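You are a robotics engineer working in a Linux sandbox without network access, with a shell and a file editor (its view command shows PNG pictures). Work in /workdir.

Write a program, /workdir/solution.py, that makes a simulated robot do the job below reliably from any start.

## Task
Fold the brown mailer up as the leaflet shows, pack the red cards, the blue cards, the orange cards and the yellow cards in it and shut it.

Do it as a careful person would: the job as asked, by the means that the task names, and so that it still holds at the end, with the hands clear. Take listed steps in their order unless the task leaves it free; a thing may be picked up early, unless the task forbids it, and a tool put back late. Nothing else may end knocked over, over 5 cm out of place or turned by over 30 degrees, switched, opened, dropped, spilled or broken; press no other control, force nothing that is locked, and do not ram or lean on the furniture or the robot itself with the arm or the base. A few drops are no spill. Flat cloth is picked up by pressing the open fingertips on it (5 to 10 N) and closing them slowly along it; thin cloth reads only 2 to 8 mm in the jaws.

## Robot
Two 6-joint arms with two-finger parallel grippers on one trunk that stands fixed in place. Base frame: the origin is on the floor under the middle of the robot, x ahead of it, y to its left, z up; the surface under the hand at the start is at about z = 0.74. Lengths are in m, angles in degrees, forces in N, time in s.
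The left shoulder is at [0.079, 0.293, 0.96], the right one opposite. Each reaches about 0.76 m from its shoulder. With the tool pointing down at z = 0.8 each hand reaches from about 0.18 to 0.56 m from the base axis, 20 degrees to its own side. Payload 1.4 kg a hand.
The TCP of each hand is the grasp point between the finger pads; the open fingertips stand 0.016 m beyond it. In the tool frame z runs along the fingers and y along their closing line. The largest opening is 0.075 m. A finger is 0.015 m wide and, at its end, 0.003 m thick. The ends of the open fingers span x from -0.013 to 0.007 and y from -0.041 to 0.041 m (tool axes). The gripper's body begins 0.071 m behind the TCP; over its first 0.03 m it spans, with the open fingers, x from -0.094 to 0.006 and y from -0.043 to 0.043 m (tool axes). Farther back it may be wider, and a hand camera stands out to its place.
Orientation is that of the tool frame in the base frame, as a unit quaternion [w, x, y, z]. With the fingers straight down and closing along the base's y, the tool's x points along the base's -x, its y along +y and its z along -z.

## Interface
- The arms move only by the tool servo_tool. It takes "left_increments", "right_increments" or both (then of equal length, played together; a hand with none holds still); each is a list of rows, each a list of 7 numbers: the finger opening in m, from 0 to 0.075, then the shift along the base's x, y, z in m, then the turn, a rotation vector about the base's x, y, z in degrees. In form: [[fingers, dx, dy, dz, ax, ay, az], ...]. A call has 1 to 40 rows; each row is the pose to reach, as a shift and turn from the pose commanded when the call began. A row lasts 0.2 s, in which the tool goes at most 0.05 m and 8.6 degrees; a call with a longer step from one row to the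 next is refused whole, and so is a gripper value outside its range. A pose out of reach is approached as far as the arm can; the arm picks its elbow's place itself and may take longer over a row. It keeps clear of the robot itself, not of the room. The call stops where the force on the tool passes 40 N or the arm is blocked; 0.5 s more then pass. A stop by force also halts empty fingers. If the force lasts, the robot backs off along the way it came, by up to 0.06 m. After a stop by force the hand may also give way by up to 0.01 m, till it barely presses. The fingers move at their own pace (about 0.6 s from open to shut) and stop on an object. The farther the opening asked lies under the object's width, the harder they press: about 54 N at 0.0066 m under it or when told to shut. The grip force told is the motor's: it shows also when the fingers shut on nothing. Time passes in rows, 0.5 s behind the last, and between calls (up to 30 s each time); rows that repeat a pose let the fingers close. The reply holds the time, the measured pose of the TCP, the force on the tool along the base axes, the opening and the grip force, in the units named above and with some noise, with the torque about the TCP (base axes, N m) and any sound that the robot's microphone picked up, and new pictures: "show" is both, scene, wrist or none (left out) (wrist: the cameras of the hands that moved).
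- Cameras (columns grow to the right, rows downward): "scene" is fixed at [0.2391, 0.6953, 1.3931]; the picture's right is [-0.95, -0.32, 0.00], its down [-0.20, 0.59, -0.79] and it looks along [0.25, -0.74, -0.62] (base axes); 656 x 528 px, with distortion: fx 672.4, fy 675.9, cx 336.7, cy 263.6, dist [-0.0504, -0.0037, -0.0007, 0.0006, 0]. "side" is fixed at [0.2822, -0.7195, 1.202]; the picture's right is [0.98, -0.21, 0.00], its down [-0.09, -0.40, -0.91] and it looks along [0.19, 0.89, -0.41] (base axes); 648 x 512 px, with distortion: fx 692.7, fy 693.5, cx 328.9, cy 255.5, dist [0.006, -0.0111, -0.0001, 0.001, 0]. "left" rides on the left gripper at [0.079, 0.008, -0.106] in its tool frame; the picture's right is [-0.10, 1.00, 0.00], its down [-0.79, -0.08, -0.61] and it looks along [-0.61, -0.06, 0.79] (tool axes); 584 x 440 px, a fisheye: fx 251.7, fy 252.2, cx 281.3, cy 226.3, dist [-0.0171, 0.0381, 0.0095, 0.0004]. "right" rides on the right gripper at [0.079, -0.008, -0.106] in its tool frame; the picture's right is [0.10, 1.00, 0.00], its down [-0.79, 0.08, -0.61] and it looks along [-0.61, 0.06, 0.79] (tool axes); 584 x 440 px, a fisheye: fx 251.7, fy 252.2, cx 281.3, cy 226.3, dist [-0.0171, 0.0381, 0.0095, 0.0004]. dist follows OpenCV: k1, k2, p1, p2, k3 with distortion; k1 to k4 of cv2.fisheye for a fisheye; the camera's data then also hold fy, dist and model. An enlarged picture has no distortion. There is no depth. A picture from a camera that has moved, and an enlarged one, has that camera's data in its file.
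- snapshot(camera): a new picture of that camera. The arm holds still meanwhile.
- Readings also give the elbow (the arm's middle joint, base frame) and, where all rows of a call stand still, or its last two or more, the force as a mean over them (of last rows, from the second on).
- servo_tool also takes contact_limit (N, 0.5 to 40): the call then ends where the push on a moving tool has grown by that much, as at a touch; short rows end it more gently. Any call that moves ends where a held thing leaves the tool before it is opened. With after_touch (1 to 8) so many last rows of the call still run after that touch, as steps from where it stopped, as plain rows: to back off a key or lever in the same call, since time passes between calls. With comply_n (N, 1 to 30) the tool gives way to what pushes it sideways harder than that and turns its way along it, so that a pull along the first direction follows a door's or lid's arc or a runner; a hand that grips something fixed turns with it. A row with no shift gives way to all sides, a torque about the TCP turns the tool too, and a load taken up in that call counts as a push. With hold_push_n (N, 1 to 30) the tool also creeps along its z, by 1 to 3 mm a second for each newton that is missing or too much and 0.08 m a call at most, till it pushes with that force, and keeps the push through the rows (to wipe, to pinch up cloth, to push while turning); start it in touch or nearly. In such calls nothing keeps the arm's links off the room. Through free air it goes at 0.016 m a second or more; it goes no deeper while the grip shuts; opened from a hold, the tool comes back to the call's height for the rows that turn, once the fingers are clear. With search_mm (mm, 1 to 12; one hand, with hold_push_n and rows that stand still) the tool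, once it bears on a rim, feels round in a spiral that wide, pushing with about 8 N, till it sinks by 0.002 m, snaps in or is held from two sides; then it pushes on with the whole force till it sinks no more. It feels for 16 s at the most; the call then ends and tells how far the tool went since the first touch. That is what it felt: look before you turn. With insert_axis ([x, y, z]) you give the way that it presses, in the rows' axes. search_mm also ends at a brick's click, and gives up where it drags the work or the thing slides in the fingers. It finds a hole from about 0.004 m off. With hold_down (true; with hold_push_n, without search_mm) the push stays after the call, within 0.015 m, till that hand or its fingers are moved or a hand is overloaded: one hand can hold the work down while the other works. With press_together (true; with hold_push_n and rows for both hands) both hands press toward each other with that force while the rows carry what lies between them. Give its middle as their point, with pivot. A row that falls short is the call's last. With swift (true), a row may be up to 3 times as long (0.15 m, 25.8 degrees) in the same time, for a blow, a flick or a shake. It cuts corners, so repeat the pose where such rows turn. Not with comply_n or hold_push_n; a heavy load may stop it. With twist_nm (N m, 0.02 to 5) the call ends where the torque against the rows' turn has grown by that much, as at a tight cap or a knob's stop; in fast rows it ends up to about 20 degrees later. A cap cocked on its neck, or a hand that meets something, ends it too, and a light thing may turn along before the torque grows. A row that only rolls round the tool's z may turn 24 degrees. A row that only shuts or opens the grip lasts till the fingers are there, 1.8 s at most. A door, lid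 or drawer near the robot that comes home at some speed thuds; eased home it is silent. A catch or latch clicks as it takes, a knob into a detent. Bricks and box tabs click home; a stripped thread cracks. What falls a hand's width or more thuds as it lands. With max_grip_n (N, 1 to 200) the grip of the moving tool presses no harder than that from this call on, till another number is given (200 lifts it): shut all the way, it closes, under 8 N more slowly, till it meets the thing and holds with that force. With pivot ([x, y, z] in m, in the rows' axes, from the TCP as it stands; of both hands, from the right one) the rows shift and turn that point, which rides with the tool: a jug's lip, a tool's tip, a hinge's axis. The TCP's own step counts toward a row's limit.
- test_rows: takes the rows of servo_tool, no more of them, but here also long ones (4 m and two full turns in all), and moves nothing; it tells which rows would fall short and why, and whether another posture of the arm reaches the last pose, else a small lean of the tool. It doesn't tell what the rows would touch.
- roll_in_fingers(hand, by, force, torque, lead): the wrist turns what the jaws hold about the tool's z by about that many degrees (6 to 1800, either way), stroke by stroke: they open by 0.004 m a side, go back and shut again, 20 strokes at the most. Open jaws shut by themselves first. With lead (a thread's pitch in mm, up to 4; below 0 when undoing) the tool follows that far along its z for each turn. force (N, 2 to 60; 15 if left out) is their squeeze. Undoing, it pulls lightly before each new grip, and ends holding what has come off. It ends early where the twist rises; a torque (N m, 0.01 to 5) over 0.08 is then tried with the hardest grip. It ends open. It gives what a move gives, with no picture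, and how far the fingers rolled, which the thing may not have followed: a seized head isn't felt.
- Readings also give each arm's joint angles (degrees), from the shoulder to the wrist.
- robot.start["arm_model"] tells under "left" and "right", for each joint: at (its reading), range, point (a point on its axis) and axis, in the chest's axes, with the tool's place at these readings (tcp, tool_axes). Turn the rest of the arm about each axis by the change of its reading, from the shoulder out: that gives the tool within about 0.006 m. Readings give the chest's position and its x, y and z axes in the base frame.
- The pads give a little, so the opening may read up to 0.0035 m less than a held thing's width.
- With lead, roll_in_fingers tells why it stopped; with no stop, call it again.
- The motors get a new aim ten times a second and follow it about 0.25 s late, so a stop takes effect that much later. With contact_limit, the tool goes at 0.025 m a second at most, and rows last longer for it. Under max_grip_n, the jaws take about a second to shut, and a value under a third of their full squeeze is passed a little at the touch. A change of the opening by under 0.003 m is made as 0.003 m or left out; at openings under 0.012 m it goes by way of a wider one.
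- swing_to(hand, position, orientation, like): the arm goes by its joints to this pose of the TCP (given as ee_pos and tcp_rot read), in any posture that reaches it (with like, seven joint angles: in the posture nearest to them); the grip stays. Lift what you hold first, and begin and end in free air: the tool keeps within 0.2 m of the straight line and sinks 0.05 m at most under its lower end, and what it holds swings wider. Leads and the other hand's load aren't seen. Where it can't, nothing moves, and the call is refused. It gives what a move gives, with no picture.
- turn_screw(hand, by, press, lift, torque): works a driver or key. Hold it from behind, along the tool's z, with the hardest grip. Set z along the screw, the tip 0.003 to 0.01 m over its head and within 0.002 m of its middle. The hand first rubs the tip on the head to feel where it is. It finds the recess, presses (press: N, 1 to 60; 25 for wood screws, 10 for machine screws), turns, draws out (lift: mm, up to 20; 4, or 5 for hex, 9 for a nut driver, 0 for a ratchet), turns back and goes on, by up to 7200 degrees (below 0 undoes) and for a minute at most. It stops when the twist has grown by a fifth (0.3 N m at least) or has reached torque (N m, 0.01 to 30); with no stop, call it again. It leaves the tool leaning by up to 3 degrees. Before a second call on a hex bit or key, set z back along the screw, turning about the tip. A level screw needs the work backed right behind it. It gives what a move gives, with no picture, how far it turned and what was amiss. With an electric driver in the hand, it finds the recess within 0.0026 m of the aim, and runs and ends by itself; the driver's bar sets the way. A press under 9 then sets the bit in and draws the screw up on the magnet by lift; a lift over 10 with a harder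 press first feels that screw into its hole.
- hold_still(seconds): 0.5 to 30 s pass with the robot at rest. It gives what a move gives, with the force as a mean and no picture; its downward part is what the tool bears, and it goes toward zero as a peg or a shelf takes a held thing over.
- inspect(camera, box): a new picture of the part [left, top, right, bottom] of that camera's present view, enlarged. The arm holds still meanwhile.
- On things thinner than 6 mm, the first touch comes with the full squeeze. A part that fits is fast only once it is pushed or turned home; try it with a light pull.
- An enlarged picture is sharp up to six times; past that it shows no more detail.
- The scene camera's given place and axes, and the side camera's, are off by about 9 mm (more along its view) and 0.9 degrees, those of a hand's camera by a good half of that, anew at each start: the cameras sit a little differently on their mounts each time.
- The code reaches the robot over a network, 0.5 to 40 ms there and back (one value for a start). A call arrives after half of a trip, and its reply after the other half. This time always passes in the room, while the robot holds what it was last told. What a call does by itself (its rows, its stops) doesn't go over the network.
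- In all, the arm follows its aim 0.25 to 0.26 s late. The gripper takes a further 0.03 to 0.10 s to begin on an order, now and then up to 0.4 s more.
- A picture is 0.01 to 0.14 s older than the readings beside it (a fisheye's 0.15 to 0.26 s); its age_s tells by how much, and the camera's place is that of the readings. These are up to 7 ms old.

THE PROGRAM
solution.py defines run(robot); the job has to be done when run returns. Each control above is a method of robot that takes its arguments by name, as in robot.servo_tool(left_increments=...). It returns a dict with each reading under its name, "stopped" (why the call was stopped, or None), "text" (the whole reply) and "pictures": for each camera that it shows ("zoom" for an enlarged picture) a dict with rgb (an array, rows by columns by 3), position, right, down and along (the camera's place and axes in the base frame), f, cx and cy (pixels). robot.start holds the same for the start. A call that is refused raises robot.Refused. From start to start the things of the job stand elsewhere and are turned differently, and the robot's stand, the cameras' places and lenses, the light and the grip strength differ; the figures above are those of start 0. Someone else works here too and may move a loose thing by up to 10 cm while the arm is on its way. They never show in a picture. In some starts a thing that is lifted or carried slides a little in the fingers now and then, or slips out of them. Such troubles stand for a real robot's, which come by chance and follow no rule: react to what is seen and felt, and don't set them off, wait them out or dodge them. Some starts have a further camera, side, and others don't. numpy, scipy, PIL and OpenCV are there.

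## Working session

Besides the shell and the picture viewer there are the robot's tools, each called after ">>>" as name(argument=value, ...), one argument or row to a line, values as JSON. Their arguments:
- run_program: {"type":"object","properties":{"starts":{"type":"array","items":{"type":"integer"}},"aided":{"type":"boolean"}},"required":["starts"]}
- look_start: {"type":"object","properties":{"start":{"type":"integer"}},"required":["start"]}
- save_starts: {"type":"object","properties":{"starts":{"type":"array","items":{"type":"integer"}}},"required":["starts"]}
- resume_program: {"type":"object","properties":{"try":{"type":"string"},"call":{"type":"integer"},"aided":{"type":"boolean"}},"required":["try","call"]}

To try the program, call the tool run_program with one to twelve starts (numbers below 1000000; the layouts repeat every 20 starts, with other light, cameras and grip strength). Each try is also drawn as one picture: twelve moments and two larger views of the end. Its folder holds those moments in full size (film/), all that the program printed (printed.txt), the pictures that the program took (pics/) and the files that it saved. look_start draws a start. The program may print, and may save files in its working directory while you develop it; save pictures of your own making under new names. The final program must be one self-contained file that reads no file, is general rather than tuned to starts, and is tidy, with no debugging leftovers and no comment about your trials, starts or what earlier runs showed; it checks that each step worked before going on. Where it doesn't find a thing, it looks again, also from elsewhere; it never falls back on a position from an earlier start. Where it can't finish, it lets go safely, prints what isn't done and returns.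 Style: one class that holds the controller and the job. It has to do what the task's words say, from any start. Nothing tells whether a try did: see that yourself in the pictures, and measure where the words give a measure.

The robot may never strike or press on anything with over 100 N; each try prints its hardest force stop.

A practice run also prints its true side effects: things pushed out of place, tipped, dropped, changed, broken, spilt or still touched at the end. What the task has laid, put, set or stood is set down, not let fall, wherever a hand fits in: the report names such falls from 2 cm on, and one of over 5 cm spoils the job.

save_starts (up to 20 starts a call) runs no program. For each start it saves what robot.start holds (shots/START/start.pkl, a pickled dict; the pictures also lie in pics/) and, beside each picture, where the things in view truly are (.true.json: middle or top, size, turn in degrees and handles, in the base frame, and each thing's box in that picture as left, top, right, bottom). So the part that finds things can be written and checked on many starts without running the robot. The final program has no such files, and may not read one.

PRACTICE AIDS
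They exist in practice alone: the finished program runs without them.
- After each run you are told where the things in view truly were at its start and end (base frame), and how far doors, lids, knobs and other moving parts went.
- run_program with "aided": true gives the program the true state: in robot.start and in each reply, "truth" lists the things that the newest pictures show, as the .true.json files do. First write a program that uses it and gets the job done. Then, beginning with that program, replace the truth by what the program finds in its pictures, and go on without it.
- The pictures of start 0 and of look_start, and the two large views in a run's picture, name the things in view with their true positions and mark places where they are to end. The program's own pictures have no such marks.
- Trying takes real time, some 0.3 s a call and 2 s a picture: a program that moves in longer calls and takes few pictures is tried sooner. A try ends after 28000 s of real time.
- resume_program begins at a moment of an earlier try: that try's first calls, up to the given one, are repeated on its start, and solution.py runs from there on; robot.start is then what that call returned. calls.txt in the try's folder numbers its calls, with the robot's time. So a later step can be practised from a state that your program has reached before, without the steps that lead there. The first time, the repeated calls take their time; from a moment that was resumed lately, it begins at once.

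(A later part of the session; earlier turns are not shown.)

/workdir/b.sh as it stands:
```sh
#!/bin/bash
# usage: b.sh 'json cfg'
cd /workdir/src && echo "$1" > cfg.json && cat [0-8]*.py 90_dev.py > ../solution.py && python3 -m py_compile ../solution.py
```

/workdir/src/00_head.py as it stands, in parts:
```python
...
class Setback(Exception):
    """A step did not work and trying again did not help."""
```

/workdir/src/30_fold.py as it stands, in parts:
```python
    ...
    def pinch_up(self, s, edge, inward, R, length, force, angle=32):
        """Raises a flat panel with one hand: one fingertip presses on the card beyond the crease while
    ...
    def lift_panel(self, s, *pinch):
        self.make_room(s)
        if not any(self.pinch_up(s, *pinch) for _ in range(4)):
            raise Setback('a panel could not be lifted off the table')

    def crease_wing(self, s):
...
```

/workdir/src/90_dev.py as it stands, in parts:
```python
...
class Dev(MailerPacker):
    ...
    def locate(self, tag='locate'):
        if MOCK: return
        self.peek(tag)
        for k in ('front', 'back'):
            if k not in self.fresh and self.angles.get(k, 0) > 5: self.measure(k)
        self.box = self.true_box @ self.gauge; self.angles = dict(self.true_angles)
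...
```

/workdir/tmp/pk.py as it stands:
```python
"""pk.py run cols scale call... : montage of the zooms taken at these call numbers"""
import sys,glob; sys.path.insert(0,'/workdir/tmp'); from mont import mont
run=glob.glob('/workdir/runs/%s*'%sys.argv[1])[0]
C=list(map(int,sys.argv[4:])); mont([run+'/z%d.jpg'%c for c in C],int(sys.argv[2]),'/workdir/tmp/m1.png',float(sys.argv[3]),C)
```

```bash
cd /workdir && python3 - <<'E'
p='src/30_fold.py'; t=open(p).read()
t=t.replace('''        if not any(self.pinch_up(s, *pinch) for _ in range(4)):
            raise Setback('a panel could not be lifted off the table')
''','''        for _ in range(5):
            if self.pinch_up(s, *pinch):
                return
            self.locate('slipped')
        raise Setback('a panel could not be lifted off the table')
''')
open(p,'w').write(t)
E
./b.sh "$(cat src/cfg.json)"
```

```text
(no output)
```

>>> run_program(
  starts=[14],
  aided=true,
)

```text
start 14: the program ran to its end; ended at 729 s after 307 calls; force stops 0; side effects: mailer on the floor; picture: runs/069_start14/film.png
truly, at the start (base frame, m): brown mailer middle [0.387, -0.012, 0.741], turned -91.0 degrees; red cards middle [0.493, 0.213, 0.749], turned 0.0 degrees; brown mailer inside top [0.391, -0.012, 0.743], turned -91.0 degrees; blue cards middle [0.595, -0.2, 0.749], turned 2.0 degrees; orange cards middle [0.585, 0.191, 0.749], turned 10.0 degrees; yellow cards middle [0.673, -0.243, 0.749], turned -17.0 degrees; pink ticket roll middle [0.288, -0.433, 0.755], turned -65.0 degrees; pink ticket roll middle [0.36, -0.432, 0.755], turned -15.0 degrees; pink ticket roll middle [0.422, -0.388, 0.755], turned 10.0 degrees; pink ticket roll middle [0.284, -0.36, 0.755], turned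 -90.0 degrees; pink ticket roll middle [0.356, -0.358, 0.755], turned -40.0 degrees; peg stand middle [0.547, -0.39, 0.767], turned -90.0 degrees; brown mailer right inner wall middle [0.384, -0.198, 0.741], turned to 0.0 degrees (shut 90.0, open 0.0); brown mailer left inner wall middle [0.391, 0.175, 0.741], turned to 0.0 degrees (shut 90.0, open 0.0); brown mailer right wall top middle [0.385, -0.167, 0.741], turned to 0.0 degrees (shut 90.0, open 0.0); brown mailer left wall top middle [0.39, 0.143, 0.741], turned to 0.0 degrees (shut 90.0, open 0.0)
truly, at the end (base frame, m): brown mailer middle [0.407, 0.309, 0.001], turned -25.0 degrees; red cards middle [0.493, 0.213, 0.749], turned 0.0 degrees; brown mailer inside top [0.409, 0.313, 0.003], turned -25.0 degrees; blue cards middle [0.595, -0.2, 0.749], turned 2.0 degrees; orange cards middle [0.585, 0.191, 0.749], turned 10.0 degrees; yellow cards middle [0.673, -0.243, 0.749], turned -17.0 degrees
truly, parts that move: brown mailer right inner wall turns from 90 (shut) to 0 (open) degrees: 0 at the start, 0 to 121.9 on the way, 120.5 at the end; brown mailer left inner wall turns from 90 (shut) to 0 (open) degrees: 0 at the start, 0 to 28.1 on the way, 8.1 at the end; brown mailer right wall top turns from 90 (shut) to 0 (open) degrees: 0 at the start, 0 to 59.2 on the way, 59 at the end; brown mailer left wall top turns from 90 (shut) to 0 (open) degrees: 0 at the start, 0 to 12.5 on the way, 0.3 at the end; brown mailer right outer wall turns from 90 (shut) to 0 (open) degrees: 0 at the start, -0.1 to 90.5 on the way, 90.4 at the end; brown mailer left outer wall turns from 90 (shut) to 0 (open) degrees: 0 at the start, -0.1 to 0.1 on the way, 0 at the end; brown mailer right back ear turns from 90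 (shut) to 0 (open) degrees: 0 at the start, -7 to 134.3 on the way, 90 at the end; brown mailer left back ear turns from 90 (shut) to 0 (open) degrees: 0 at the start, -7 to 134.5 on the way, 80.1 at the end
= checkpoint side1 call 260
#262 t682 locate: back 82 beR 90 feL 84 feR 90 front 82 iR 122 oR 90 tR 58 wR 103 off [-27.  306.7   0. ] 4.3 tilt 43
NOTE 263 ['right hand out of reach, approached as far as the arm can: row 24 (row 24: the arm would meet the other arm; short by 0.011 m and 0.0 degrees)']
NOTE 264 ['right hand out of reach, approached as far as the arm can: row 1 (row 1: the arm would meet the other arm; short by 0.009 m and 0.0 degrees)']
NOTE 266 ['heard: thud']
[26.  90.6 12.4] [0.4 0.1 0.4] [-45.8 -76.9  64.7] 0.0 []
#269 t702 over:  off [ 46.8 -19.6   0. ] 60.5 tilt 0
NOTE 270 ["right hand out of reach, approached as far as the arm can: row 17 (row 17: the arm would meet the robot's body; short by 0.005 m and 3.0 degrees)"]
NOTE 271 ["right hand out of reach, approached as far as the arm can: row 2 (row 2: the arm would meet the robot's body; short by 0.011 m and 2.0 degrees)"]
[26.  90.6 12.4] [-0.2 -0.7 -1. ] [-78.8 -63.6  70.9] 42.9 []
#273 t707 down:  off [ 46.8 -19.6   0. ] 60.5 tilt 0
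NOTE 274 ["right hand out of reach, approached as far as the arm can: row 2 (row 2: the arm would meet the robot's body; short by 0.01 m and 1.0 degrees)"]
[26.  90.6 12.4] [-0.2 -0.7 -1. ] [-81.4 -53.9  70.8] 27.1 []
#276 t708 pinched:  off [ 46.8 -19.6   0. ] 60.5 tilt 0
[25.3 96.1 -2.7] [0.4 0.3 0.8] [-87.1 -35.1  72.9] 0.0 []
#280 t712 press 12:  off [ 46.8 -19.6   0. ] 60.5 tilt 0
[ 24.2 106.2 -29.3] [0.3 0.4 0.9] [-87.1 -35.1  72.9] 0.0 []
#283 t714 press 18:  off [ 46.8 -19.6   0. ] 60.5 tilt 0
[ 25.  114.7 -45.9] [0.2 0.1 0.6] [-87.1 -35.1  72.9] 0.0 []
#286 t716 press 22:  off [ 46.8 -19.6   0. ] 60.5 tilt 0
[ 25.7 121.2 -58.8] [0.1 0.1 0.6] [-87.1 -35.1  72.9] 0.0 []
#289 t717 press 25:  off [ 46.8 -19.6   0. ] 60.5 tilt 0
[ 25.4 128.7 -72.6] [ 0.3 -0.   1.1] [-87.1 -35.1  72.9] 0.0 []
#292 t718 press 28:  off [ 46.8 -19.6   0. ] 60.5 tilt 0
[ 25.5 128.7 -72.6] [0.3 0.  1.1] [-84.7 -40.8  72.9] 12.1 []
#295 t720 eased:  off [ 46.8 -19.6   0. ] 60.5 tilt 0
NOTE 296 ['left hand out of reach, approached as far as the arm can: row 9 (row 9: joint 4 at its end (1 is at the shoulder); short by 0.013 m and 0.0 degrees)']
NOTE 299 ['left hand out of reach, approached as far as the arm can: row 1 (row 1: joint 4 at its end (1 is at the shoulder); short by 0.01 m and 0.0 degrees)']
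#301 t728 side:  off [ 46.8 -19.6   0. ] 60.5 tilt 0
#303 t728 locate:  off [ 46.8 -19.6   0. ] 60.5 tilt 0
    (front unseen)     (back unseen) == checkpoint side2 call 307
```

```bash
cd /workdir && cut -c1-200 runs/069_start14/printed.txt | head -78
```

```text
#6 t12 locate:  off [18.7 -2.1  0. ] -0.6 tilt 0
pinch 68.2 19.6 -5.7
#15 t30 slipped: flap 4 off [ 1.  -0.3  0. ] -0.1 tilt 0
pinch 71.3 56.8 17.6
#23 t43 pinched: flap 19 off [-0.1 -1.9  0. ] 0.6 tilt 0
#29 t60 pressed: flap 130 off [0.3 0.5 0. ] -0.3 tilt 0
#35 t99 flap: flap 86 off [0.1 0.3 0. ] -0.1 tilt 0
#37 t99 locate: flap 86 off [0.1 0.3 0. ] -0.1 tilt 0
pinch 60.3 56.8 23.0
#46 t113 pinched: flap 86 wR 13 off [ 1.9 -1.3  0. ] -0.2 tilt 0
#52 t126 pressed: flap 86 wR 172 off [-0.   0.2  0. ] -0.1 tilt 0
#58 t163 wing: flap 86 wR 104 off [-0.2  0.2  0. ] -0.0 tilt 0
#60 t163 locate: flap 86 wR 104 off [-0.2  0.2  0. ] -0.0 tilt 0
pinch 61.6 57.6 23.0
#69 t177 pinched: flap 85 wL 13 wR 104 off [2.2 2.5 0. ] 0.9 tilt 0
#75 t190 pressed: flap 85 wL 171 wR 104 off [-0.2  0.2  0. ] -0.1 tilt 0
#81 t228 wing: flap 85 wL 103 wR 104 off [-0.1  0.3  0. ] -0.1 tilt 0
#83 t228 locate: flap 85 wL 103 wR 104 off [-0.1  0.3  0. ] -0.1 tilt 0
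== checkpoint wings call 83
wing grip 2.2
#90 t243 z: back 138 beL -6 beR -6 front 1 lid -125 wL 90 off [-0.8  0.6  0. ] 0.8 tilt 0
#97 t282 back: back 86 beL -1 beR -1 flap 85 lid -74 wL 90 off [-4.8 -0.4  0. ] 0.8 tilt 0
#102 t287 back wall: back 73 beL -1 flap 85 lid -69 wL 89 off [-12.2  -0.6   0. ] 0.2 tilt 0
#104 t287 locate: back 73 beL -1 flap 85 lid -69 wL 89 off [-12.2  -0.6   0. ] 0.2 tilt 0
pinch 62.9 53.9 30.2
#113 t304 pinched: beL -1 front 13 wL 89 off [-0.9 -0.5  0. ] 0.2 tilt 0
    (back unseen) #121 t320 pressed: back 72 beL -1 beR -1 feL -28 feR -28 front 147 off [0.6 0.5 0. ] -0.2 tilt 0
#127 t357 front wall: back 72 beL -1 feL -26 feR -26 front 91 wL 89 off [0.6 0.4 0. ] -0.1 tilt 0
#129 t357 locate: back 72 beL -1 feL -26 feR -26 front 91 wL 89 off [0.6 0.4 0. ] -0.1 tilt 0
pinch 62.5 56.5 32.2
#139 t376 locate: beL -1 feL -26 feR -26 iR 13 off [ 0.2 -1.4  0. ] 0.0 tilt 0
    (front unseen)     (back unseen) pinch 65.8 58.7 32.9
== checkpoint inner call 151
#153 t394 locate: beL -1 feL -26 feR -26 iL 8 iR 13 off [0.2 1.8 0. ] 0.1 tilt 0
    (front unseen)     (back unseen) #163 t411 pressed: back 72 beL -1 beR -1 feL 142 feR -26 front 91 off [-0.1  0.   0. ] 0.0 tilt 0
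#167 t444 ear: back 72 beR -1 feL 84 feR -26 front 88 iL 8 off [-0.1  0.   0. ] 0.0 tilt 0
#171 t456 pressed: back 64 beL 134 beR -1 feL 84 feR -26 front 88 off [-0.1  0.   0. ] 0.0 tilt 0
#175 t489 ear: back 64 beL 80 feL 84 feR -26 front 88 iL 8 off [-0.1 -0.3  0. ] 0.0 tilt 0
#180 t498 locate: beL 80 feL 84 feR -26 iL 8 iR 13 off [0.2 0.  0. ] -0.1 tilt 0
    (front unseen)     (back unseen) #190 t514 pressed: back 64 beL 80 feL 84 feR 141 front 90 iR 13 off [-0.1  0.   0. ] 0.0 tilt 0
#194 t548 ear: back 64 beL 80 feL 84 feR 84 front 88 iR 13 off [-0.1  0.2  0. ] 0.0 tilt 0
#198 t559 pressed: back 65 beL 80 beR 134 feL 84 feR 84 front 88 off [-0.1  0.2  0. ] 0.0 tilt 0
#202 t592 ear: back 64 beL 80 beR 80 feL 84 feR 84 front 88 iR 13 off [-0.2  0.1  0. ] 0.1 tilt 0
== checkpoint ears call 205
#207 t601 locate: beL 80 feL 84 feR 84 iL 8 iR 13 off [0.  0.2 0. ] 0.0 tilt 0
    (front unseen)     (back unseen) [ 27.9 -76.4  56.5] [ 0.8 -0.2 -9.8] [-19.9  31.4   1.3] 0.0 []
#224 t642 over: back 72 beL 80 beR 89 feL 84 feR 89 front 88 iR 76 oR 87 tR 31 off [-0.4  0.1  0. ] -0.1 tilt 0
[ 35.1 -78.9  56.5] [-0.5  0.2 -1.2] [ -3.  -71.6  51.2] 30.8 []
#231 t654 down: back 75 beR 89 feL 84 feR 90 front 88 iR 105 lid -71 oR 89 tR 19 wR 103 off [12.5 -5.7  0. ] 1.8 tilt 0
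[ 35.1 -78.9  56.4] [-0.5  0.2 -1.1] [ -1.9 -79.8  52.6] 22.4 []
#234 t656 pinched: back 76 beR 90 feL 84 feR 90 front 88 iR 113 lid -71 oR 90 tR 18 wR 103 off [12.5 -5.6  0. ] 1.8 tilt 0
[ 35.3 -81.4  51.3] [ -0.3   0.9 -12.1] [ -1.9 -80.2  51.4] 23.1 []
#238 t659 press 12: back 77 beR 89 feL 84 feR 90 front 88 iR 107 lid -71 oR 89 tR 29 wR 103 off [12.6 -5.8  0. ] 1.6 tilt 0
[ 34.4 -81.5  49.3] [ -0.1   0.7 -18.1] [ -1.7 -81.3  49.9] 22.4 []
#241 t661 press 18: back 78 beR 89 feL 84 feR 90 front 88 iR 106 lid -71 oR 89 tR 35 wR 103 off [12.7 -5.8  0. ] 1.8 tilt 0
[ 31.8 -81.7  46.7] [  0.2   0.5 -21.9] [ -1.5 -81.7  48.2] 22.2 []
#244 t662 press 22: back 79 beR 89 feL 84 feR 90 front 88 iR 104 lid -71 oR 89 tR 40 wR 103 off [12.7 -6.   0. ] 1.8 tilt 0
[ 31.4 -81.1  45.4] [  0.1  -0.1 -24.6] [ -0.8 -81.8  44.4] 22.4 []
#247 t664 press 25: back 80 beR 89 feL 84 feR 90 front 88 iR 104 lid -71 oR 89 tR 45 wR 103 off [12.5 -6.2  0. ] 2.0 tilt 0
[ 31.3 -80.6  44.1] [  0.   -0.7 -27.4] [ -1.1 -82.3  41.9] 22.4 []
#250 t665 press 28: back 80 beR 89 feL 84 feR 90 front 88 iR 103 lid -71 oR 89 tR 49 wR 103 off [12.5 -6.4  0. ] 2.0 tilt 0
[ 31.4 -80.5  42.9] [ -0.1  -1.  -26.9] [ -1.4 -89.3  34.9] 16.3 []
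#253 t669 eased: back 82 beR 89 feL 84 feR 90 front 88 iR 108 lid -71 oR 89 tR 59 wR 103 off [12.4 -6.7  0. ] 1.8 tilt 0
NOTE 254 ['stopped in row 11 (left hand): the held thing left the tool; the commanded pose is now the measured one']
#260 t682 side: back 82 beR 90 feL 84 feR 90 front 82 iR 122 oR 90 tR 58 wR 103 off [-27.  306.5   0. ] 4.3 tilt 43
== checkpoint side1 call 260
#262 t682 locate: back 82 beR 90 feL 84 feR 90 front 82 iR 122 oR 90 tR 58 wR 103 off [-27.  306.7   0. ] 4.3 tilt 43
NOTE 263 ['right hand out of reach, approached as far as the arm can: row 24 (row 24: the arm would meet the other arm; short by 0.011 m and 0.0 degrees)']
NOTE 264 ['right hand out of reach, approached as far as the arm can: row 1 (row 1: the arm would meet the other arm; short by 0.009 m and 0.0 degrees)']
NOTE 266 ['heard: thud']
[26.  90.6 12.4] [0.4 0.1 0.4] [-45.8 -76.9  64.7] 0.0 []
#269 t702 over:  off [ 46.8 -19.6   0. ] 60.5 tilt 0
NOTE 270 ["right hand out of reach, approached as far as the arm can: row 17 (row 17: the arm would meet the robot's body; short by 0.005 m and 3.0 degrees)"]
NOTE 271 ["right hand out of reach, approached as far as the arm can: row 2 (row 2: the arm would meet the robot's body; short by 0.011 m and 2.0 degrees)"]
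[26.  90.6 12.4] [-0.2 -0.7 -1. ] [-78.8 -63.6  70.9] 42.9 []
#273 t707 down:  off [ 46.8 -19.6   0. ] 60.5 tilt 0
NOTE 274 ["right hand out of reach, approached as far as the arm can: row 2 (row 2: the arm would meet the robot's body; short by 0.01 m and 1.0 degrees)"]
[26.  90.6 12.4] [-0.2 -0.7 -1. ] [-81.4 -53.9  70.8] 27.1 []
```

```bash
cd /workdir && python3 tmp/pk.py 069 3 0.7 223 224 230 231 233 234; cat tmp/pk.py >/dev/null; cut -c1-170 runs/064_start14/printed.txt | head -20; cut -c1-170 runs/060_start14/printed.txt | head -12
```

```text
[33.1 76.2 52.1] [-0.9  2.4  0.5] [-16.1  67.3  17.4] 26.6 []
#260 t778 down: back 88 beL 90 feL 90 front 88 iL 62 iR 98 lid -75 oL 89 tL 98 wL 89 off [ 6.5 -2.6  0. ] 2.0 tilt 0
[33.7 75.6 53. ] [-1.1  2.8  0.4] [-14.2  85.5  18. ] 8.6 []
#263 t780 pinched: back 88 beL 90 feL 90 front 88 iL 108 iR 98 lid -75 oL 90 tL 72 wL 89 off [ 7.5 -1.9  0. ] 1.5 tilt 1
== checkpoint astride call 263
NOTE 265 ['heard: click, click']
[33.7 77.4 47. ] [ -0.9   2.7 -10. ] [-13.9  86.4  17.8] 9.2 ['heard: click, click']
#267 t783 press 12: back 88 beL 90 feL 90 front 89 iL 100 iR 98 lid -75 oL 90 tL 81 wL 89 off [ 6.8 -1.5  0. ] 0.6 tilt 1
== checkpoint home call 267
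#273 t794 side: beL 90 feL 90 feR 90 iL 98 iR 98 oL 90 oR 90 tL 81 tR 82 off [6.2 0.9 0. ] 0.6 tilt 0
#275 t794 locate: beL 90 feL 90 feR 90 iL 98 iR 98 oL 90 oR 90 tL 81 tR 82 off [6.2 0.9 0. ] 0.6 tilt 0
    (front unseen)     (back unseen) == checkpoint side2 call 279
[ 22.7 -75.9  50.3] [-0.1 -1.1 -8.3] [-17.4  30.8   1.4] 0.0 []
#210 t718 over: back 80 beL 84 beR 89 feL 88 feR 90 front 87 iR 62 oR 87 tR 60 off [ 0. -0.  0.] -0.1 tilt 0
== checkpoint over call 210
[ 22.5 -76.   50. ] [-0.1 -1.1 -8.2] [-17.7 -62.9  76. ] 42.0 []
#214 t724 above: back 80 beR 89 feL 88 feR 90 front 87 iR 62 lid -74 oR 87 tR 62 wR 103 off [ 0.  -0.1  0. ] -0.1 tilt 0
[ 22.5 -75.1  49.5] [-0.3 -1.8 -7.8] [-17.8 -66.9  30.7] 30.8 []
#217 t727 down: back 80 beR 89 feL 88 feR 90 front 87 iR 93 lid -74 oR 88 tR 57 wR 103 off [ 0.  -0.8  0. ] -0.1 tilt 0
[ 22.5 -74.7  49. ] [-0.4 -2.1 -7.5] [-16.4 -81.7  30.7] 15.0 []
#220 t729 astride: back 82 beR 90 feL 88 feR 90 front 87 iR 113 lid -74 oR 90 tR 56 wR 103 off [ 0. -1.  0.] -0.1 tilt 1
== checkpoint astride call 220
NOTE 221 ['stopped in row 4 (left hand): the held thing left the tool; the commanded pose is now the measured one']
[ 23.2 -76.   48.9] [ -0.2  -1.3 -11.1] [-15.2 -86.1  27. ] 10.1 []
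```

View /workdir/tmp/m1.png

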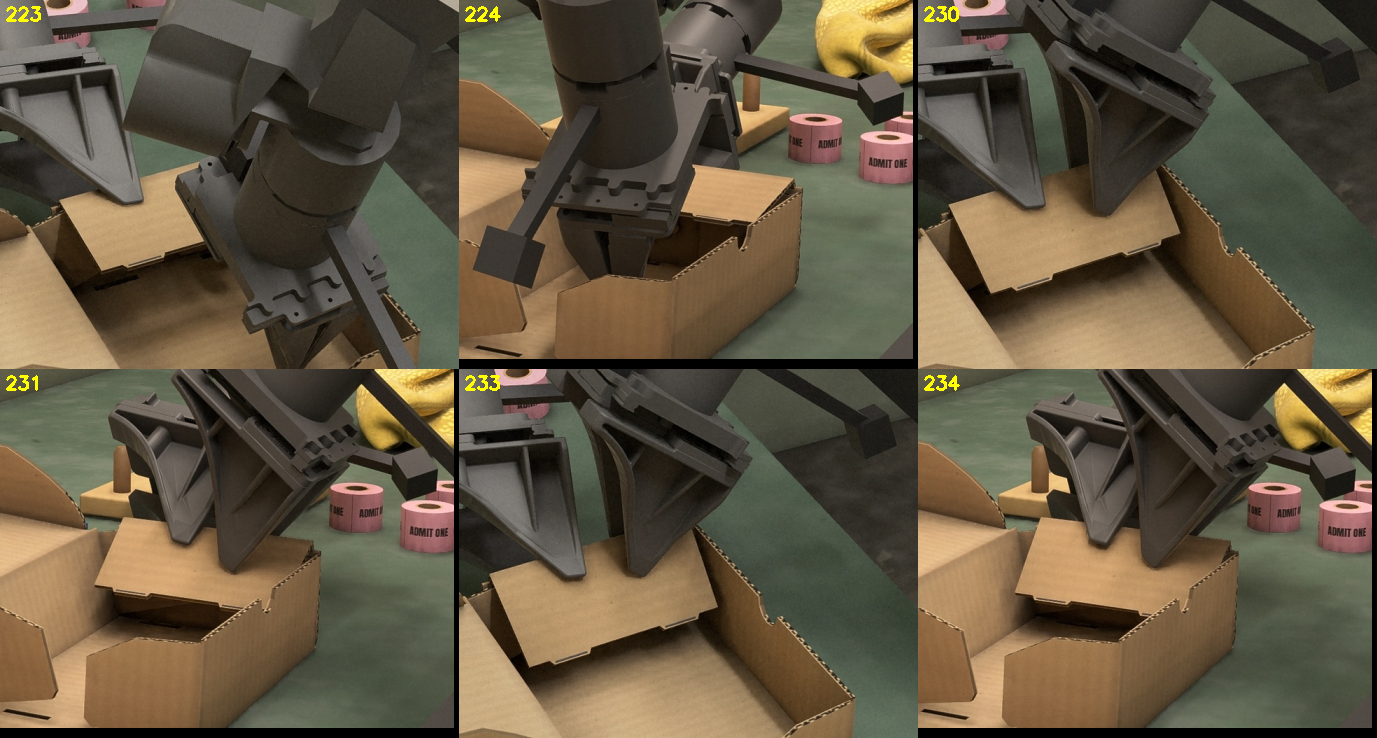

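```bash
cd /workdir && for r in 055 056 057 058 059 061 062 063; do echo "--- $r"; cut -c1-190 runs/${r}_start14/printed.txt | head -22; done; grep -l "earheld\|hold_ear" runs/*/solution.py; ls runs/*/ck_earheld.pkl
```

```text
--- 055
[-18.4 -75.6  56. ] [-1.  -0.2 -5.2] [ 24.6 -46.1  40.6] [-0.5  0.5 -1.1] []
#212 t724 taken: back 80 beL 84 beR 89 feR 90 front 87 iR 57 lid -74 oR 87 tR 64 wR 103 off [-3.9 -1.6  0. ] 0.5 tilt 0
[ -7.9 -87.3  59.7] [ 0.2  0.8 -4.7] [ 24.6 -45.5  39.8] [-0.6  0.6 -0.9] []
#215 t727 corner: back 80 beL 84 beR 89 feR 90 front 87 iR 57 lid -74 oR 87 tR 65 wR 103 off [-3.  -0.6  0. ] -0.6 tilt 0
== checkpoint corner call 215
[ -9.  -91.   56.5] [ 0.5  2.2 -4.7] [ 26.5 -73.2  22.2] [ 0.3 -2.9 -1. ] []
#218 t729 160: back 81 beL 84 beR 89 feR 90 front 87 iR 90 lid -75 oR 88 tR 60 wR 103 off [ 4.1 -8.9  0. ] -5.5 tilt 0
[-10.2 -93.5  56.1] [ 1.   3.9 -5.9] [ 40.5 -98.8  35.4] [-1.  -4.6 -0.3] []
#221 t731 180: back 82 beL 84 beR 89 feR 90 front 87 iR 101 lid -75 oR 89 tR 59 wR 103 off [ 12.3 -14.8   0. ] -11.0 tilt 0
== checkpoint flat call 221
[-10.5 -94.2  54.4] [ 0.8  3.6 -9.6] [  40.  -100.2   35.8] [-1.1 -4.2 -0. ] []
#224 t732 press 8: back 82 beL 84 beR 89 feR 90 front 87 iR 102 lid -75 oR 89 tR 61 wR 103 off [ 12.3 -14.8   0. ] -11.0 tilt 0
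[-11.  -95.   52.6] [  0.6   3.2 -13.3] [  38.9 -101.7   36.3] [-1.1 -3.7  0.1] []
#227 t734 press 12: back 82 beL 84 beR 89 feR 90 front 87 iR 102 lid -75 oR 89 tR 63 wR 103 off [ 12.4 -15.    0. ] -11.1 tilt 1
[-12.  -95.8  50.2] [  0.4   2.7 -16.6] [  37.5 -103.8   37.1] [-1.1 -3.2  0.2] []
#230 t735 press 16: back 83 beL 84 beR 89 feR 90 front 87 iR 101 lid -75 oR 89 tR 67 wR 103 off [ 12.1 -15.6   0. ] -11.0 tilt 3
[ -16.1 -101.4   43.9] [  0.4   3.7 -21.6] [  31.7 -110.    39.4] [-0.3 -2.1  0.2] []
#233 t737 press 21: back 83 beL 84 beR 90 feR 90 front 87 iR 98 lid -75 oR 89 tR 74 wR 103 off [ 11.5 -18.3   0. ] -11.1 tilt 11
[ -21.5 -106.6   26.8] [ -1.7  -1.  -19.1] [  30.9 -122.5   49.1] [-1.   1.3  0.9] []
#236 t738 press 26: back 83 beL 84 beR 89 feR 90 front 87 iR 93 lid -75 oR 89 tR 77 wR 103 off [ 10.9 -26.8   0. ] -12.1 tilt 24
== checkpoint pressed call 236
--- 056
2.2
#212 t715 ear held: back 92 beL 82 feL 88 feR 90 front 87 iL 8 wL 89 off [ 4.  -2.5  0. ] 2.3 tilt 0
== checkpoint earheld call 212
[ -1.1 -86.7  88.5] [ 1.   2.3 -1.9]
#216 t727 raised: beL 83 beR 90 feL 88 feR 90 iL 8 iR 19 oL 1 oR 88 tR 7 off [-0.9  1.9  0. ] -0.7 tilt 1
[ -5.3 -75.3  79.6] [-0.1  2.2 -5.6]
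#219 t728 over: beL 83 beR 90 feL 88 feR 90 iL 8 iR 31 oR 90 tR 18 off [-1.5  2.2  0. ] -0.9 tilt 0
[ -5.  -71.2  60.4] [-0.3 -0.3 -7.8]
#222 t730 over: beL 83 beR 90 feL 88 feR 90 iL 8 iR 32 oR 86 tR 70 off [-1.5  2.3  0. ] -0.9 tilt 0
[ -5.3 -71.4  54.3] [  1.1   2.  -11.2]
#225 t731 over: beL 83 beR 90 feL 88 feR 90 iL 8 iR 42 oR 87 tR 76 off [-1.5  2.4  0. ] -0.9 tilt 0
[ -8.8 -65.3  31. ] [-0.8 -0.6 -4.6]
#228 t733 down: beL 83 beR 90 feL 88 feR 89 iL 8 iR 71 oR 88 tR 82 off [-1.5  1.9  0. ] -0.9 tilt 0
[ -8.  -65.4   8.1] [ 0.2  0.7 -1.4]
#231 t735 down: beL 83 beR 90 feL 88 feR 90 iL 8 iR 82 oR 89 tR 83 off [-1.5  2.4  0. ] -0.9 tilt 0
NOTE 232 ['stopped in row 4 (right hand): the held thing left the tool; the commanded pose is now the measured one']
#235 t738 down: beL 82 beR 90 feL 88 feR 90 iL 8 iR 111 oR 90 tR 69 off [-0.7  0.2  0. ] -0.3 tilt 0
pinched 8.6 []
#238 t740 home: beL 82 beR 90 feL 88 feR 90 iL 8 iR 110 oR 90 tR 70 off [-0.7 -0.2  0. ] -0.2 tilt 0
== checkpoint home call 238
#243 t746 side: back 91 beL 84 feL 88 front 87 iL 8 iR 63 oL 2 tR 45 wL 89 off [-4.5 -8.9  0. ] -2.0 tilt 2
--- 057
#243 t745 repinched: beL 82 beR 90 feL 88 feR 90 iL 8 iR 110 oL 2 oR 90 tR 70 off [-4.2 -4.2  0. ] -1.2 tilt 2
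    (front unseen)     (back unseen) 8.8
[ -8.9 -86.6  21.9] 8.6 [ 107.6 -129.4  117.8] [-26.8  37.2   7.1] []
#251 t752 above: back 88 beR 90 feR 90 flap 104 front 87 iR 110 lid -74 oR 90 tR 70 wR 103 off [ 0.1 -4.6  0. ] 0.4 tilt 1
== checkpoint above call 251
[-16.1 -82.5  22.8] 13.4 [  85.7 -104.7   61.7] [-19.7  25.9   6.7] []
#255 t756 open: back 83 beR 90 feR 90 flap 103 front 87 iR 106 lid -95 oR 90 tR 70 wR 118 off [-8.1 -3.8  0. ] 1.6 tilt 2
[-15.2 -85.   22.6] 10.6 [  85.7 -104.6   61.5] [-19.8  25.9   6.8] []
#258 t758 10.4: back 83 beR 90 feR 90 flap 103 front 87 iR 109 lid -96 oR 90 tR 69 wR 117 off [-8.1 -2.9  0. ] 1.6 tilt 2
[-15.5 -84.7  22.8] 10.6 [ 80.8 -99.4  52.2] [-18.1  23.4   3.9] []
#261 t759 press 12: back 83 beR 90 feR 90 flap 103 front 87 iR 109 lid -102 oR 90 tR 69 wR 138 off [-8.4 -2.7  0. ] 1.8 tilt 2
[-16.8 -83.7  22.2] 10.6 [ 78.1 -94.3  50.3] [-15.3  18.9  -2.2] []
#264 t761 press 16: back 84 beR 90 feR 90 flap 103 front 87 iR 109 lid -103 oR 90 tR 69 wR 146 off [-11.5  -1.6   0. ] 2.8 tilt 2
[-17.9 -82.   21.7] 10.8 [ 75.4 -89.2  47.4] [-12.7  14.4  -7.8] []
#267 t762 press 20: back 84 beR 90 feR 90 flap 103 front 87 iR 109 lid -107 oR 90 tR 69 wR 150 off [-14.7   0.8   0. ] 3.8 tilt 1
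[-18.9 -80.5  21.5] 10.8 [ 70.6 -84.7  45.2] [ -9.1   9.3 -14.5] []
#270 t764 press 24: back 85 beR 90 feR 90 flap 103 front 87 iR 109 lid -110 oR 90 tR 69 wR 163 off [-17.7   2.6   0. ] 4.8 tilt 1
[-20.7 -78.2  20.9] 11.0 [ 64.8 -78.2  42. ] [ -4.8   2.7 -22.4] []
#273 t765 press 28: back 86 beR 90 feR 90 flap 103 front 87 iR 110 lid -111 oR 90 tR 69 wR 163 off [-22.5   4.8   0. ] 6.8 tilt 1
== checkpoint pressed call 273
--- 058
[ -4.3 -71.4  53.9] 48.4 [11.5 96.6 18.2] [  0.1   0.4 -15.4] []
#217 t730 over: beL 83 beR 90 feL 88 feR 90 iL 8 iR 44 oR 87 tR 75 off [-1.3  1.9  0. ] -0.9 tilt 0
NOTE 218 ['stopped in row 6 (right hand): the held thing left the tool; the commanded pose is now the measured one']
[-16.8 -62.3  20.7] 26.0 [10.2 95.6 17.3] [  0.    0.7 -15. ] []
#222 t735 down: beL 83 beR 90 feL 88 feR 89 front 87 iR 84 oR 88 tR 77 off [-1.3  2.2  0. ] -0.9 tilt 0
NOTE 223 ['stopped in row 5 (right hand): the held thing left the tool; the commanded pose is now the measured one']
[-14.6 -78.2  20.7] 11.7 [11.6 95.9 17.4] [ -0.4   0.7 -14.5] []
#226 t738 astride: beL 83 beR 90 feL 88 feR 90 iL 8 iR 107 oR 90 tR 70 off [-0.9  1.9  0. ] -0.7 tilt 0
== checkpoint astride call 226
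[-15.5 -79.2  20. ] 11.7 [ 21.  -88.2  60.8] [1.3 1.1 0.9] []
#230 t745 above: back 91 beR 90 feR 90 flap 104 front 87 iR 108 lid -76 oR 90 tR 70 wR 103 off [-1.   1.1  0. ] -1.1 tilt 0
== checkpoint above call 230
NOTE 231 ['stopped in row 4 (left hand): the force on the tool passed its limit at 40 N (the readings are from after the stop); the commanded pose is now the measured one']
[-14.3 -84.9  21.8] 9.2 [ 15.6 -78.   36.7] [0.2 0.4 1. ] []
#234 t748 shut: back 88 beL 83 beR 90 feR 90 front 87 iR 110 lid -84 oR 90 tR 70 wR 103 off [-4.  -0.9  0. ] 1.2 tilt 0
[-14.  -84.8  22. ] 9.2 [ 17.7 -72.1  25.3] [-0.4  1.3 -6.9] []
#237 t751 press 12: back 83 beL 83 beR 90 feR 90 front 87 iR 110 lid -84 oR 90 tR 70 wR 103 off [-4.  -0.9  0. ] 1.2 tilt 1
[-13.7 -84.7  21.8] 9.2 [ 16.6 -71.4  22.3] [ -0.7   2.1 -10.4] []
#240 t752 press 16: back 83 beL 83 beR 90 feR 90 front 87 iR 110 lid -84 oR 90 tR 70 wR 103 off [-3.9 -0.9  0. ] 1.4 tilt 1
[-13.8 -84.3  22. ] 9.2 [ 15.5 -70.4  19.1] [ -1.1   2.9 -13.9] []
#243 t754 press 20: back 83 beL 83 beR 90 feR 90 front 87 iR 110 lid -84 oR 90 tR 70 wR 103 off [-3.9 -1.1  0. ] 1.4 tilt 1
[-13.3 -84.3  22.3] 9.2 [ 13.4 -68.7  15.3] [ -1.3   3.4 -17.4] []
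--- 059
#229 t741 locate: beL 83 beR 90 feL 88 feR 90 front 87 iR 108 oR 90 tR 70 off [-1.   1.6  0. ] -0.5 tilt 0
    (back unseen) [ 32.4 -83.7  66.2]
[-13.7 -80.8  20.2] 11.4 [ 42.5 -85.   74. ] [-0.2  0.1  0. ] [-1.2, 0.6, -1.1] []
#235 t747 above: back 91 beR 90 feR 90 flap 104 front 87 iR 108 lid -74 oR 90 tR 70 wR 103 off [-0.2 -0.2  0. ] 0.0 tilt 0
== checkpoint above call 235
[-15.2 -82.5  20.8] 9.2 [ 30.7 -61.9  26.6] [ 0.2 -0.7 -1.6] [-2.3, 2.1, 0.8] []
#238 t751 10.2: back 89 beL 83 beR 90 feR 90 front 87 iR 111 lid -81 oR 90 tR 69 wR 102 off [-3.8 -0.4  0. ] 1.0 tilt 0
[-15.2 -82.5  20.8] 9.2 [ 23.4 -48.8   5. ] [ 0.2 -0.4 -0.9] [0.4, -1.5, -0.1] []
#240 t752 press 12: back 84 beL 83 beR 90 feR 90 front 87 iR 111 lid -89 oR 90 tR 69 wR 102 off [-3.8 -0.4  0. ] 1.0 tilt 0
[-15.2 -82.5  20.8] 9.2 [ 22.3 -47.2   2. ] [ 0.   0.  -4.5] [-0.2, 0.7, 3.4] []
#242 t753 press 16: back 84 beL 83 beR 90 feR 90 front 87 iR 111 lid -93 oR 90 tR 69 wR 102 off [-3.8 -0.4  0. ] 1.0 tilt 0
[-15.3 -82.4  20.8] 9.2 [ 22.2 -45.8   0.7] [-0.3  0.4 -8.7] [0.1, -0.8, 7.4] []
#244 t755 press 20: back 84 beL 83 beR 90 feR 90 front 87 iR 111 lid -93 oR 90 tR 69 wR 102 off [-3.8 -0.4  0. ] 1.0 tilt 0
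[-15.4 -82.4  20.7] 9.2 [ 21.2 -45.2  -0.6] [ -0.4   1.  -12.7] [1.1, -1.8, 12.9] []
#246 t756 press 24: back 83 beL 83 beR 90 feR 90 front 87 iR 111 lid -93 oR 90 tR 69 wR 102 off [-3.8 -0.4  0. ] 1.0 tilt 0
[-15.4 -82.4  20.7] 9.2 [ 20.4 -44.9  -1.7] [ -0.6   1.7 -16.8] [2.8, -1.7, 17.9] []
#248 t758 press 28: back 83 beL 83 beR 90 feR 90 front 87 iR 111 lid -92 oR 90 tR 69 wR 101 off [-3.8 -0.4  0. ] 1.0 tilt 0
== checkpoint pressed call 248
--- 061
#240 t749 side: beL 84 feL 88 feR 90 iL 8 iR 98 oR 90 tR 82 off [ 1.5 -2.9  0. ] -0.5 tilt 0
#242 t749 locate: beL 84 feL 88 feR 90 iL 8 iR 98 oR 90 tR 82 off [ 1.5 -2.9  0. ] -0.5 tilt 0
    (front unseen)     (back unseen) == checkpoint side1 call 246
[22.7 75.  43.6] [-0.7  3.  -5.9] [-20.1 -35.8   1.2] 0.0 []
#253 t766 over: beL 89 feL 89 feR 90 front 88 iL 24 iR 98 oL 88 oR 90 tL 98 tR 82 off [-0.1  0.1  0. ] -0.0 tilt 0
== checkpoint over call 253
[22.6 75.2 43.9] [-0.6  2.9 -6. ] [-20.3  61.9  73.8] 42.0 []
#259 t774 above: back 88 beL 89 feL 89 front 88 iL 24 lid -74 oL 88 tL 98 tR 82 wL 89 off [ 0.4 -0.1  0. ] 0.1 tilt 0
[22.7 75.1 43.4] [-0.7  3.  -5.8] [-20.1  67.6  25.1] 29.3 []
#262 t777 down: back 88 beL 90 feL 90 front 88 iL 56 iR 98 lid -74 oL 89 tL 98 wL 89 off [ 1.3 -0.1  0. ] 0.5 tilt 0
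[22.4 74.6 45.2] [-0.6  2.9 -6.3] [-19.5  77.9  26.3] 17.2 []
#265 t779 astride: back 88 beL 90 feL 90 front 88 iL 87 iR 98 lid -74 oL 89 tL 81 wL 89 off [ 2.5 -1.   0. ] 1.5 tilt 0
== checkpoint astride call 265
NOTE 266 ['stopped in row 4 (right hand): the held thing left the tool; the commanded pose is now the measured one']
[22.4 75.5 45.7] [ -0.2   2.3 -14.4] [-18.2  82.   23.9] 10.6 []
#270 t783 press 16: back 88 beL 90 feL 90 front 88 iL 109 iR 98 lid -75 oL 90 tL 70 wL 89 off [ 2.6 -4.   0. ] 1.5 tilt 1
[20.  76.  42.8] [  0.2   2.2 -20.3] [-18.2  82.   23.9] 10.6 []
#273 t785 press 22: back 88 beL 90 feL 90 front 88 iL 109 iR 98 lid -75 oL 90 tL 70 wL 89 off [ 2.6 -3.8  0. ] 1.5 tilt 1
[19.7 76.  42.2] [  0.3   2.4 -23.5] [-18.2  82.2  23.7] 10.6 []
#276 t786 press 25: back 88 beL 90 feL 90 front 88 iL 109 iR 98 lid -75 oL 90 tL 70 wL 89 off [ 2.6 -3.8  0. ] 1.5 tilt 1
[18.9 76.  41.1] [  0.4   2.5 -26.4] [-18.2  82.2  23.7] 10.6 []
#279 t788 press 28: back 88 beL 90 feL 90 front 88 iL 109 iR 98 lid -75 oL 90 tL 70 wL 89 off [ 2.7 -3.7  0. ] 1.7 tilt 0
--- 062
--- 063
[22.6 74.7 45.8] [-0.5  2.8 -6.5] 15.2 39.4 []
#267 t781 hard: back 88 beL 90 feL 90 front 88 iL 94 iR 98 lid -74 oL 89 tL 76 wL 89 off [ 2.5 -1.2  0. ] 1.5 tilt 0
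[22.6 74.8 45.8] [-0.5  2.7 -6.6] 15.4 7.3 []
#269 t782 soft: back 88 beL 90 feL 90 front 88 iL 94 iR 98 lid -74 oL 89 tL 76 wL 89 off [ 2.5 -1.2  0. ] 1.5 tilt 0
[22.2 75.  44.9] [-0.4  2.8 -9.6] 15.4 6.6 []
#271 t784 press 12: back 88 beL 90 feL 90 front 88 iL 94 iR 98 lid -74 oL 89 tL 76 wL 89 off [ 2.5 -1.   0. ] 1.5 tilt 0
[21.7 75.4 43.5] [ -0.3   2.8 -13.7] 15.4 7.1 []
#273 t785 press 16: back 88 beL 90 feL 90 front 88 iL 94 iR 98 lid -74 oL 89 tL 76 wL 89 off [ 2.5 -1.   0. ] 1.5 tilt 0
[21.3 75.1 42.2] [ -0.2   3.2 -17.6] 15.4 7.2 []
#275 t787 press 20: back 88 beL 90 feL 90 front 88 iL 94 iR 98 lid -74 oL 89 tL 76 wL 89 off [ 2.5 -1.   0. ] 1.5 tilt 0
[18.8 75.7 40.2] [  0.1   3.  -21.6] 15.4 7.4 []
#277 t788 press 24: back 88 beL 90 feL 90 front 88 iL 94 iR 98 lid -74 oL 89 tL 76 wL 89 off [ 2.5 -1.   0. ] 1.5 tilt 0
[18.2 75.7 39. ] [  0.2   3.2 -25.6] 15.4 7.1 []
#279 t789 press 28: back 88 beL 90 feL 90 front 88 iL 94 iR 98 lid -74 oL 89 tL 76 wL 89 off [ 2.5 -1.   0. ] 1.5 tilt 0
[18.2 75.7 39. ] [  0.2   3.2 -25.6] 15.2 18.1 []
#281 t791 open: back 88 beL 90 feL 90 front 88 iL 95 iR 98 lid -74 oL 89 tL 76 wL 89 off [ 2.5 -1.   0. ] 1.5 tilt 0
== checkpoint home call 281
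#288 t803 side: back 89 beL 90 feL 90 feR 90 front 88 iL 98 iR 98 oL 90 tL 73 wL 89 off [   3.6 -305.6    0. ] -1.6 tilt 32
#290 t803 locate: back 89 beL 90 feL 90 feR 90 front 88 iL 98 iR 98 oL 90 tL 73 wL 89 off [   3.6 -305.6    0. ] -1.6 tilt 32
== checkpoint side2 call 290
runs/056_start14/ck_earheld.pkl
```

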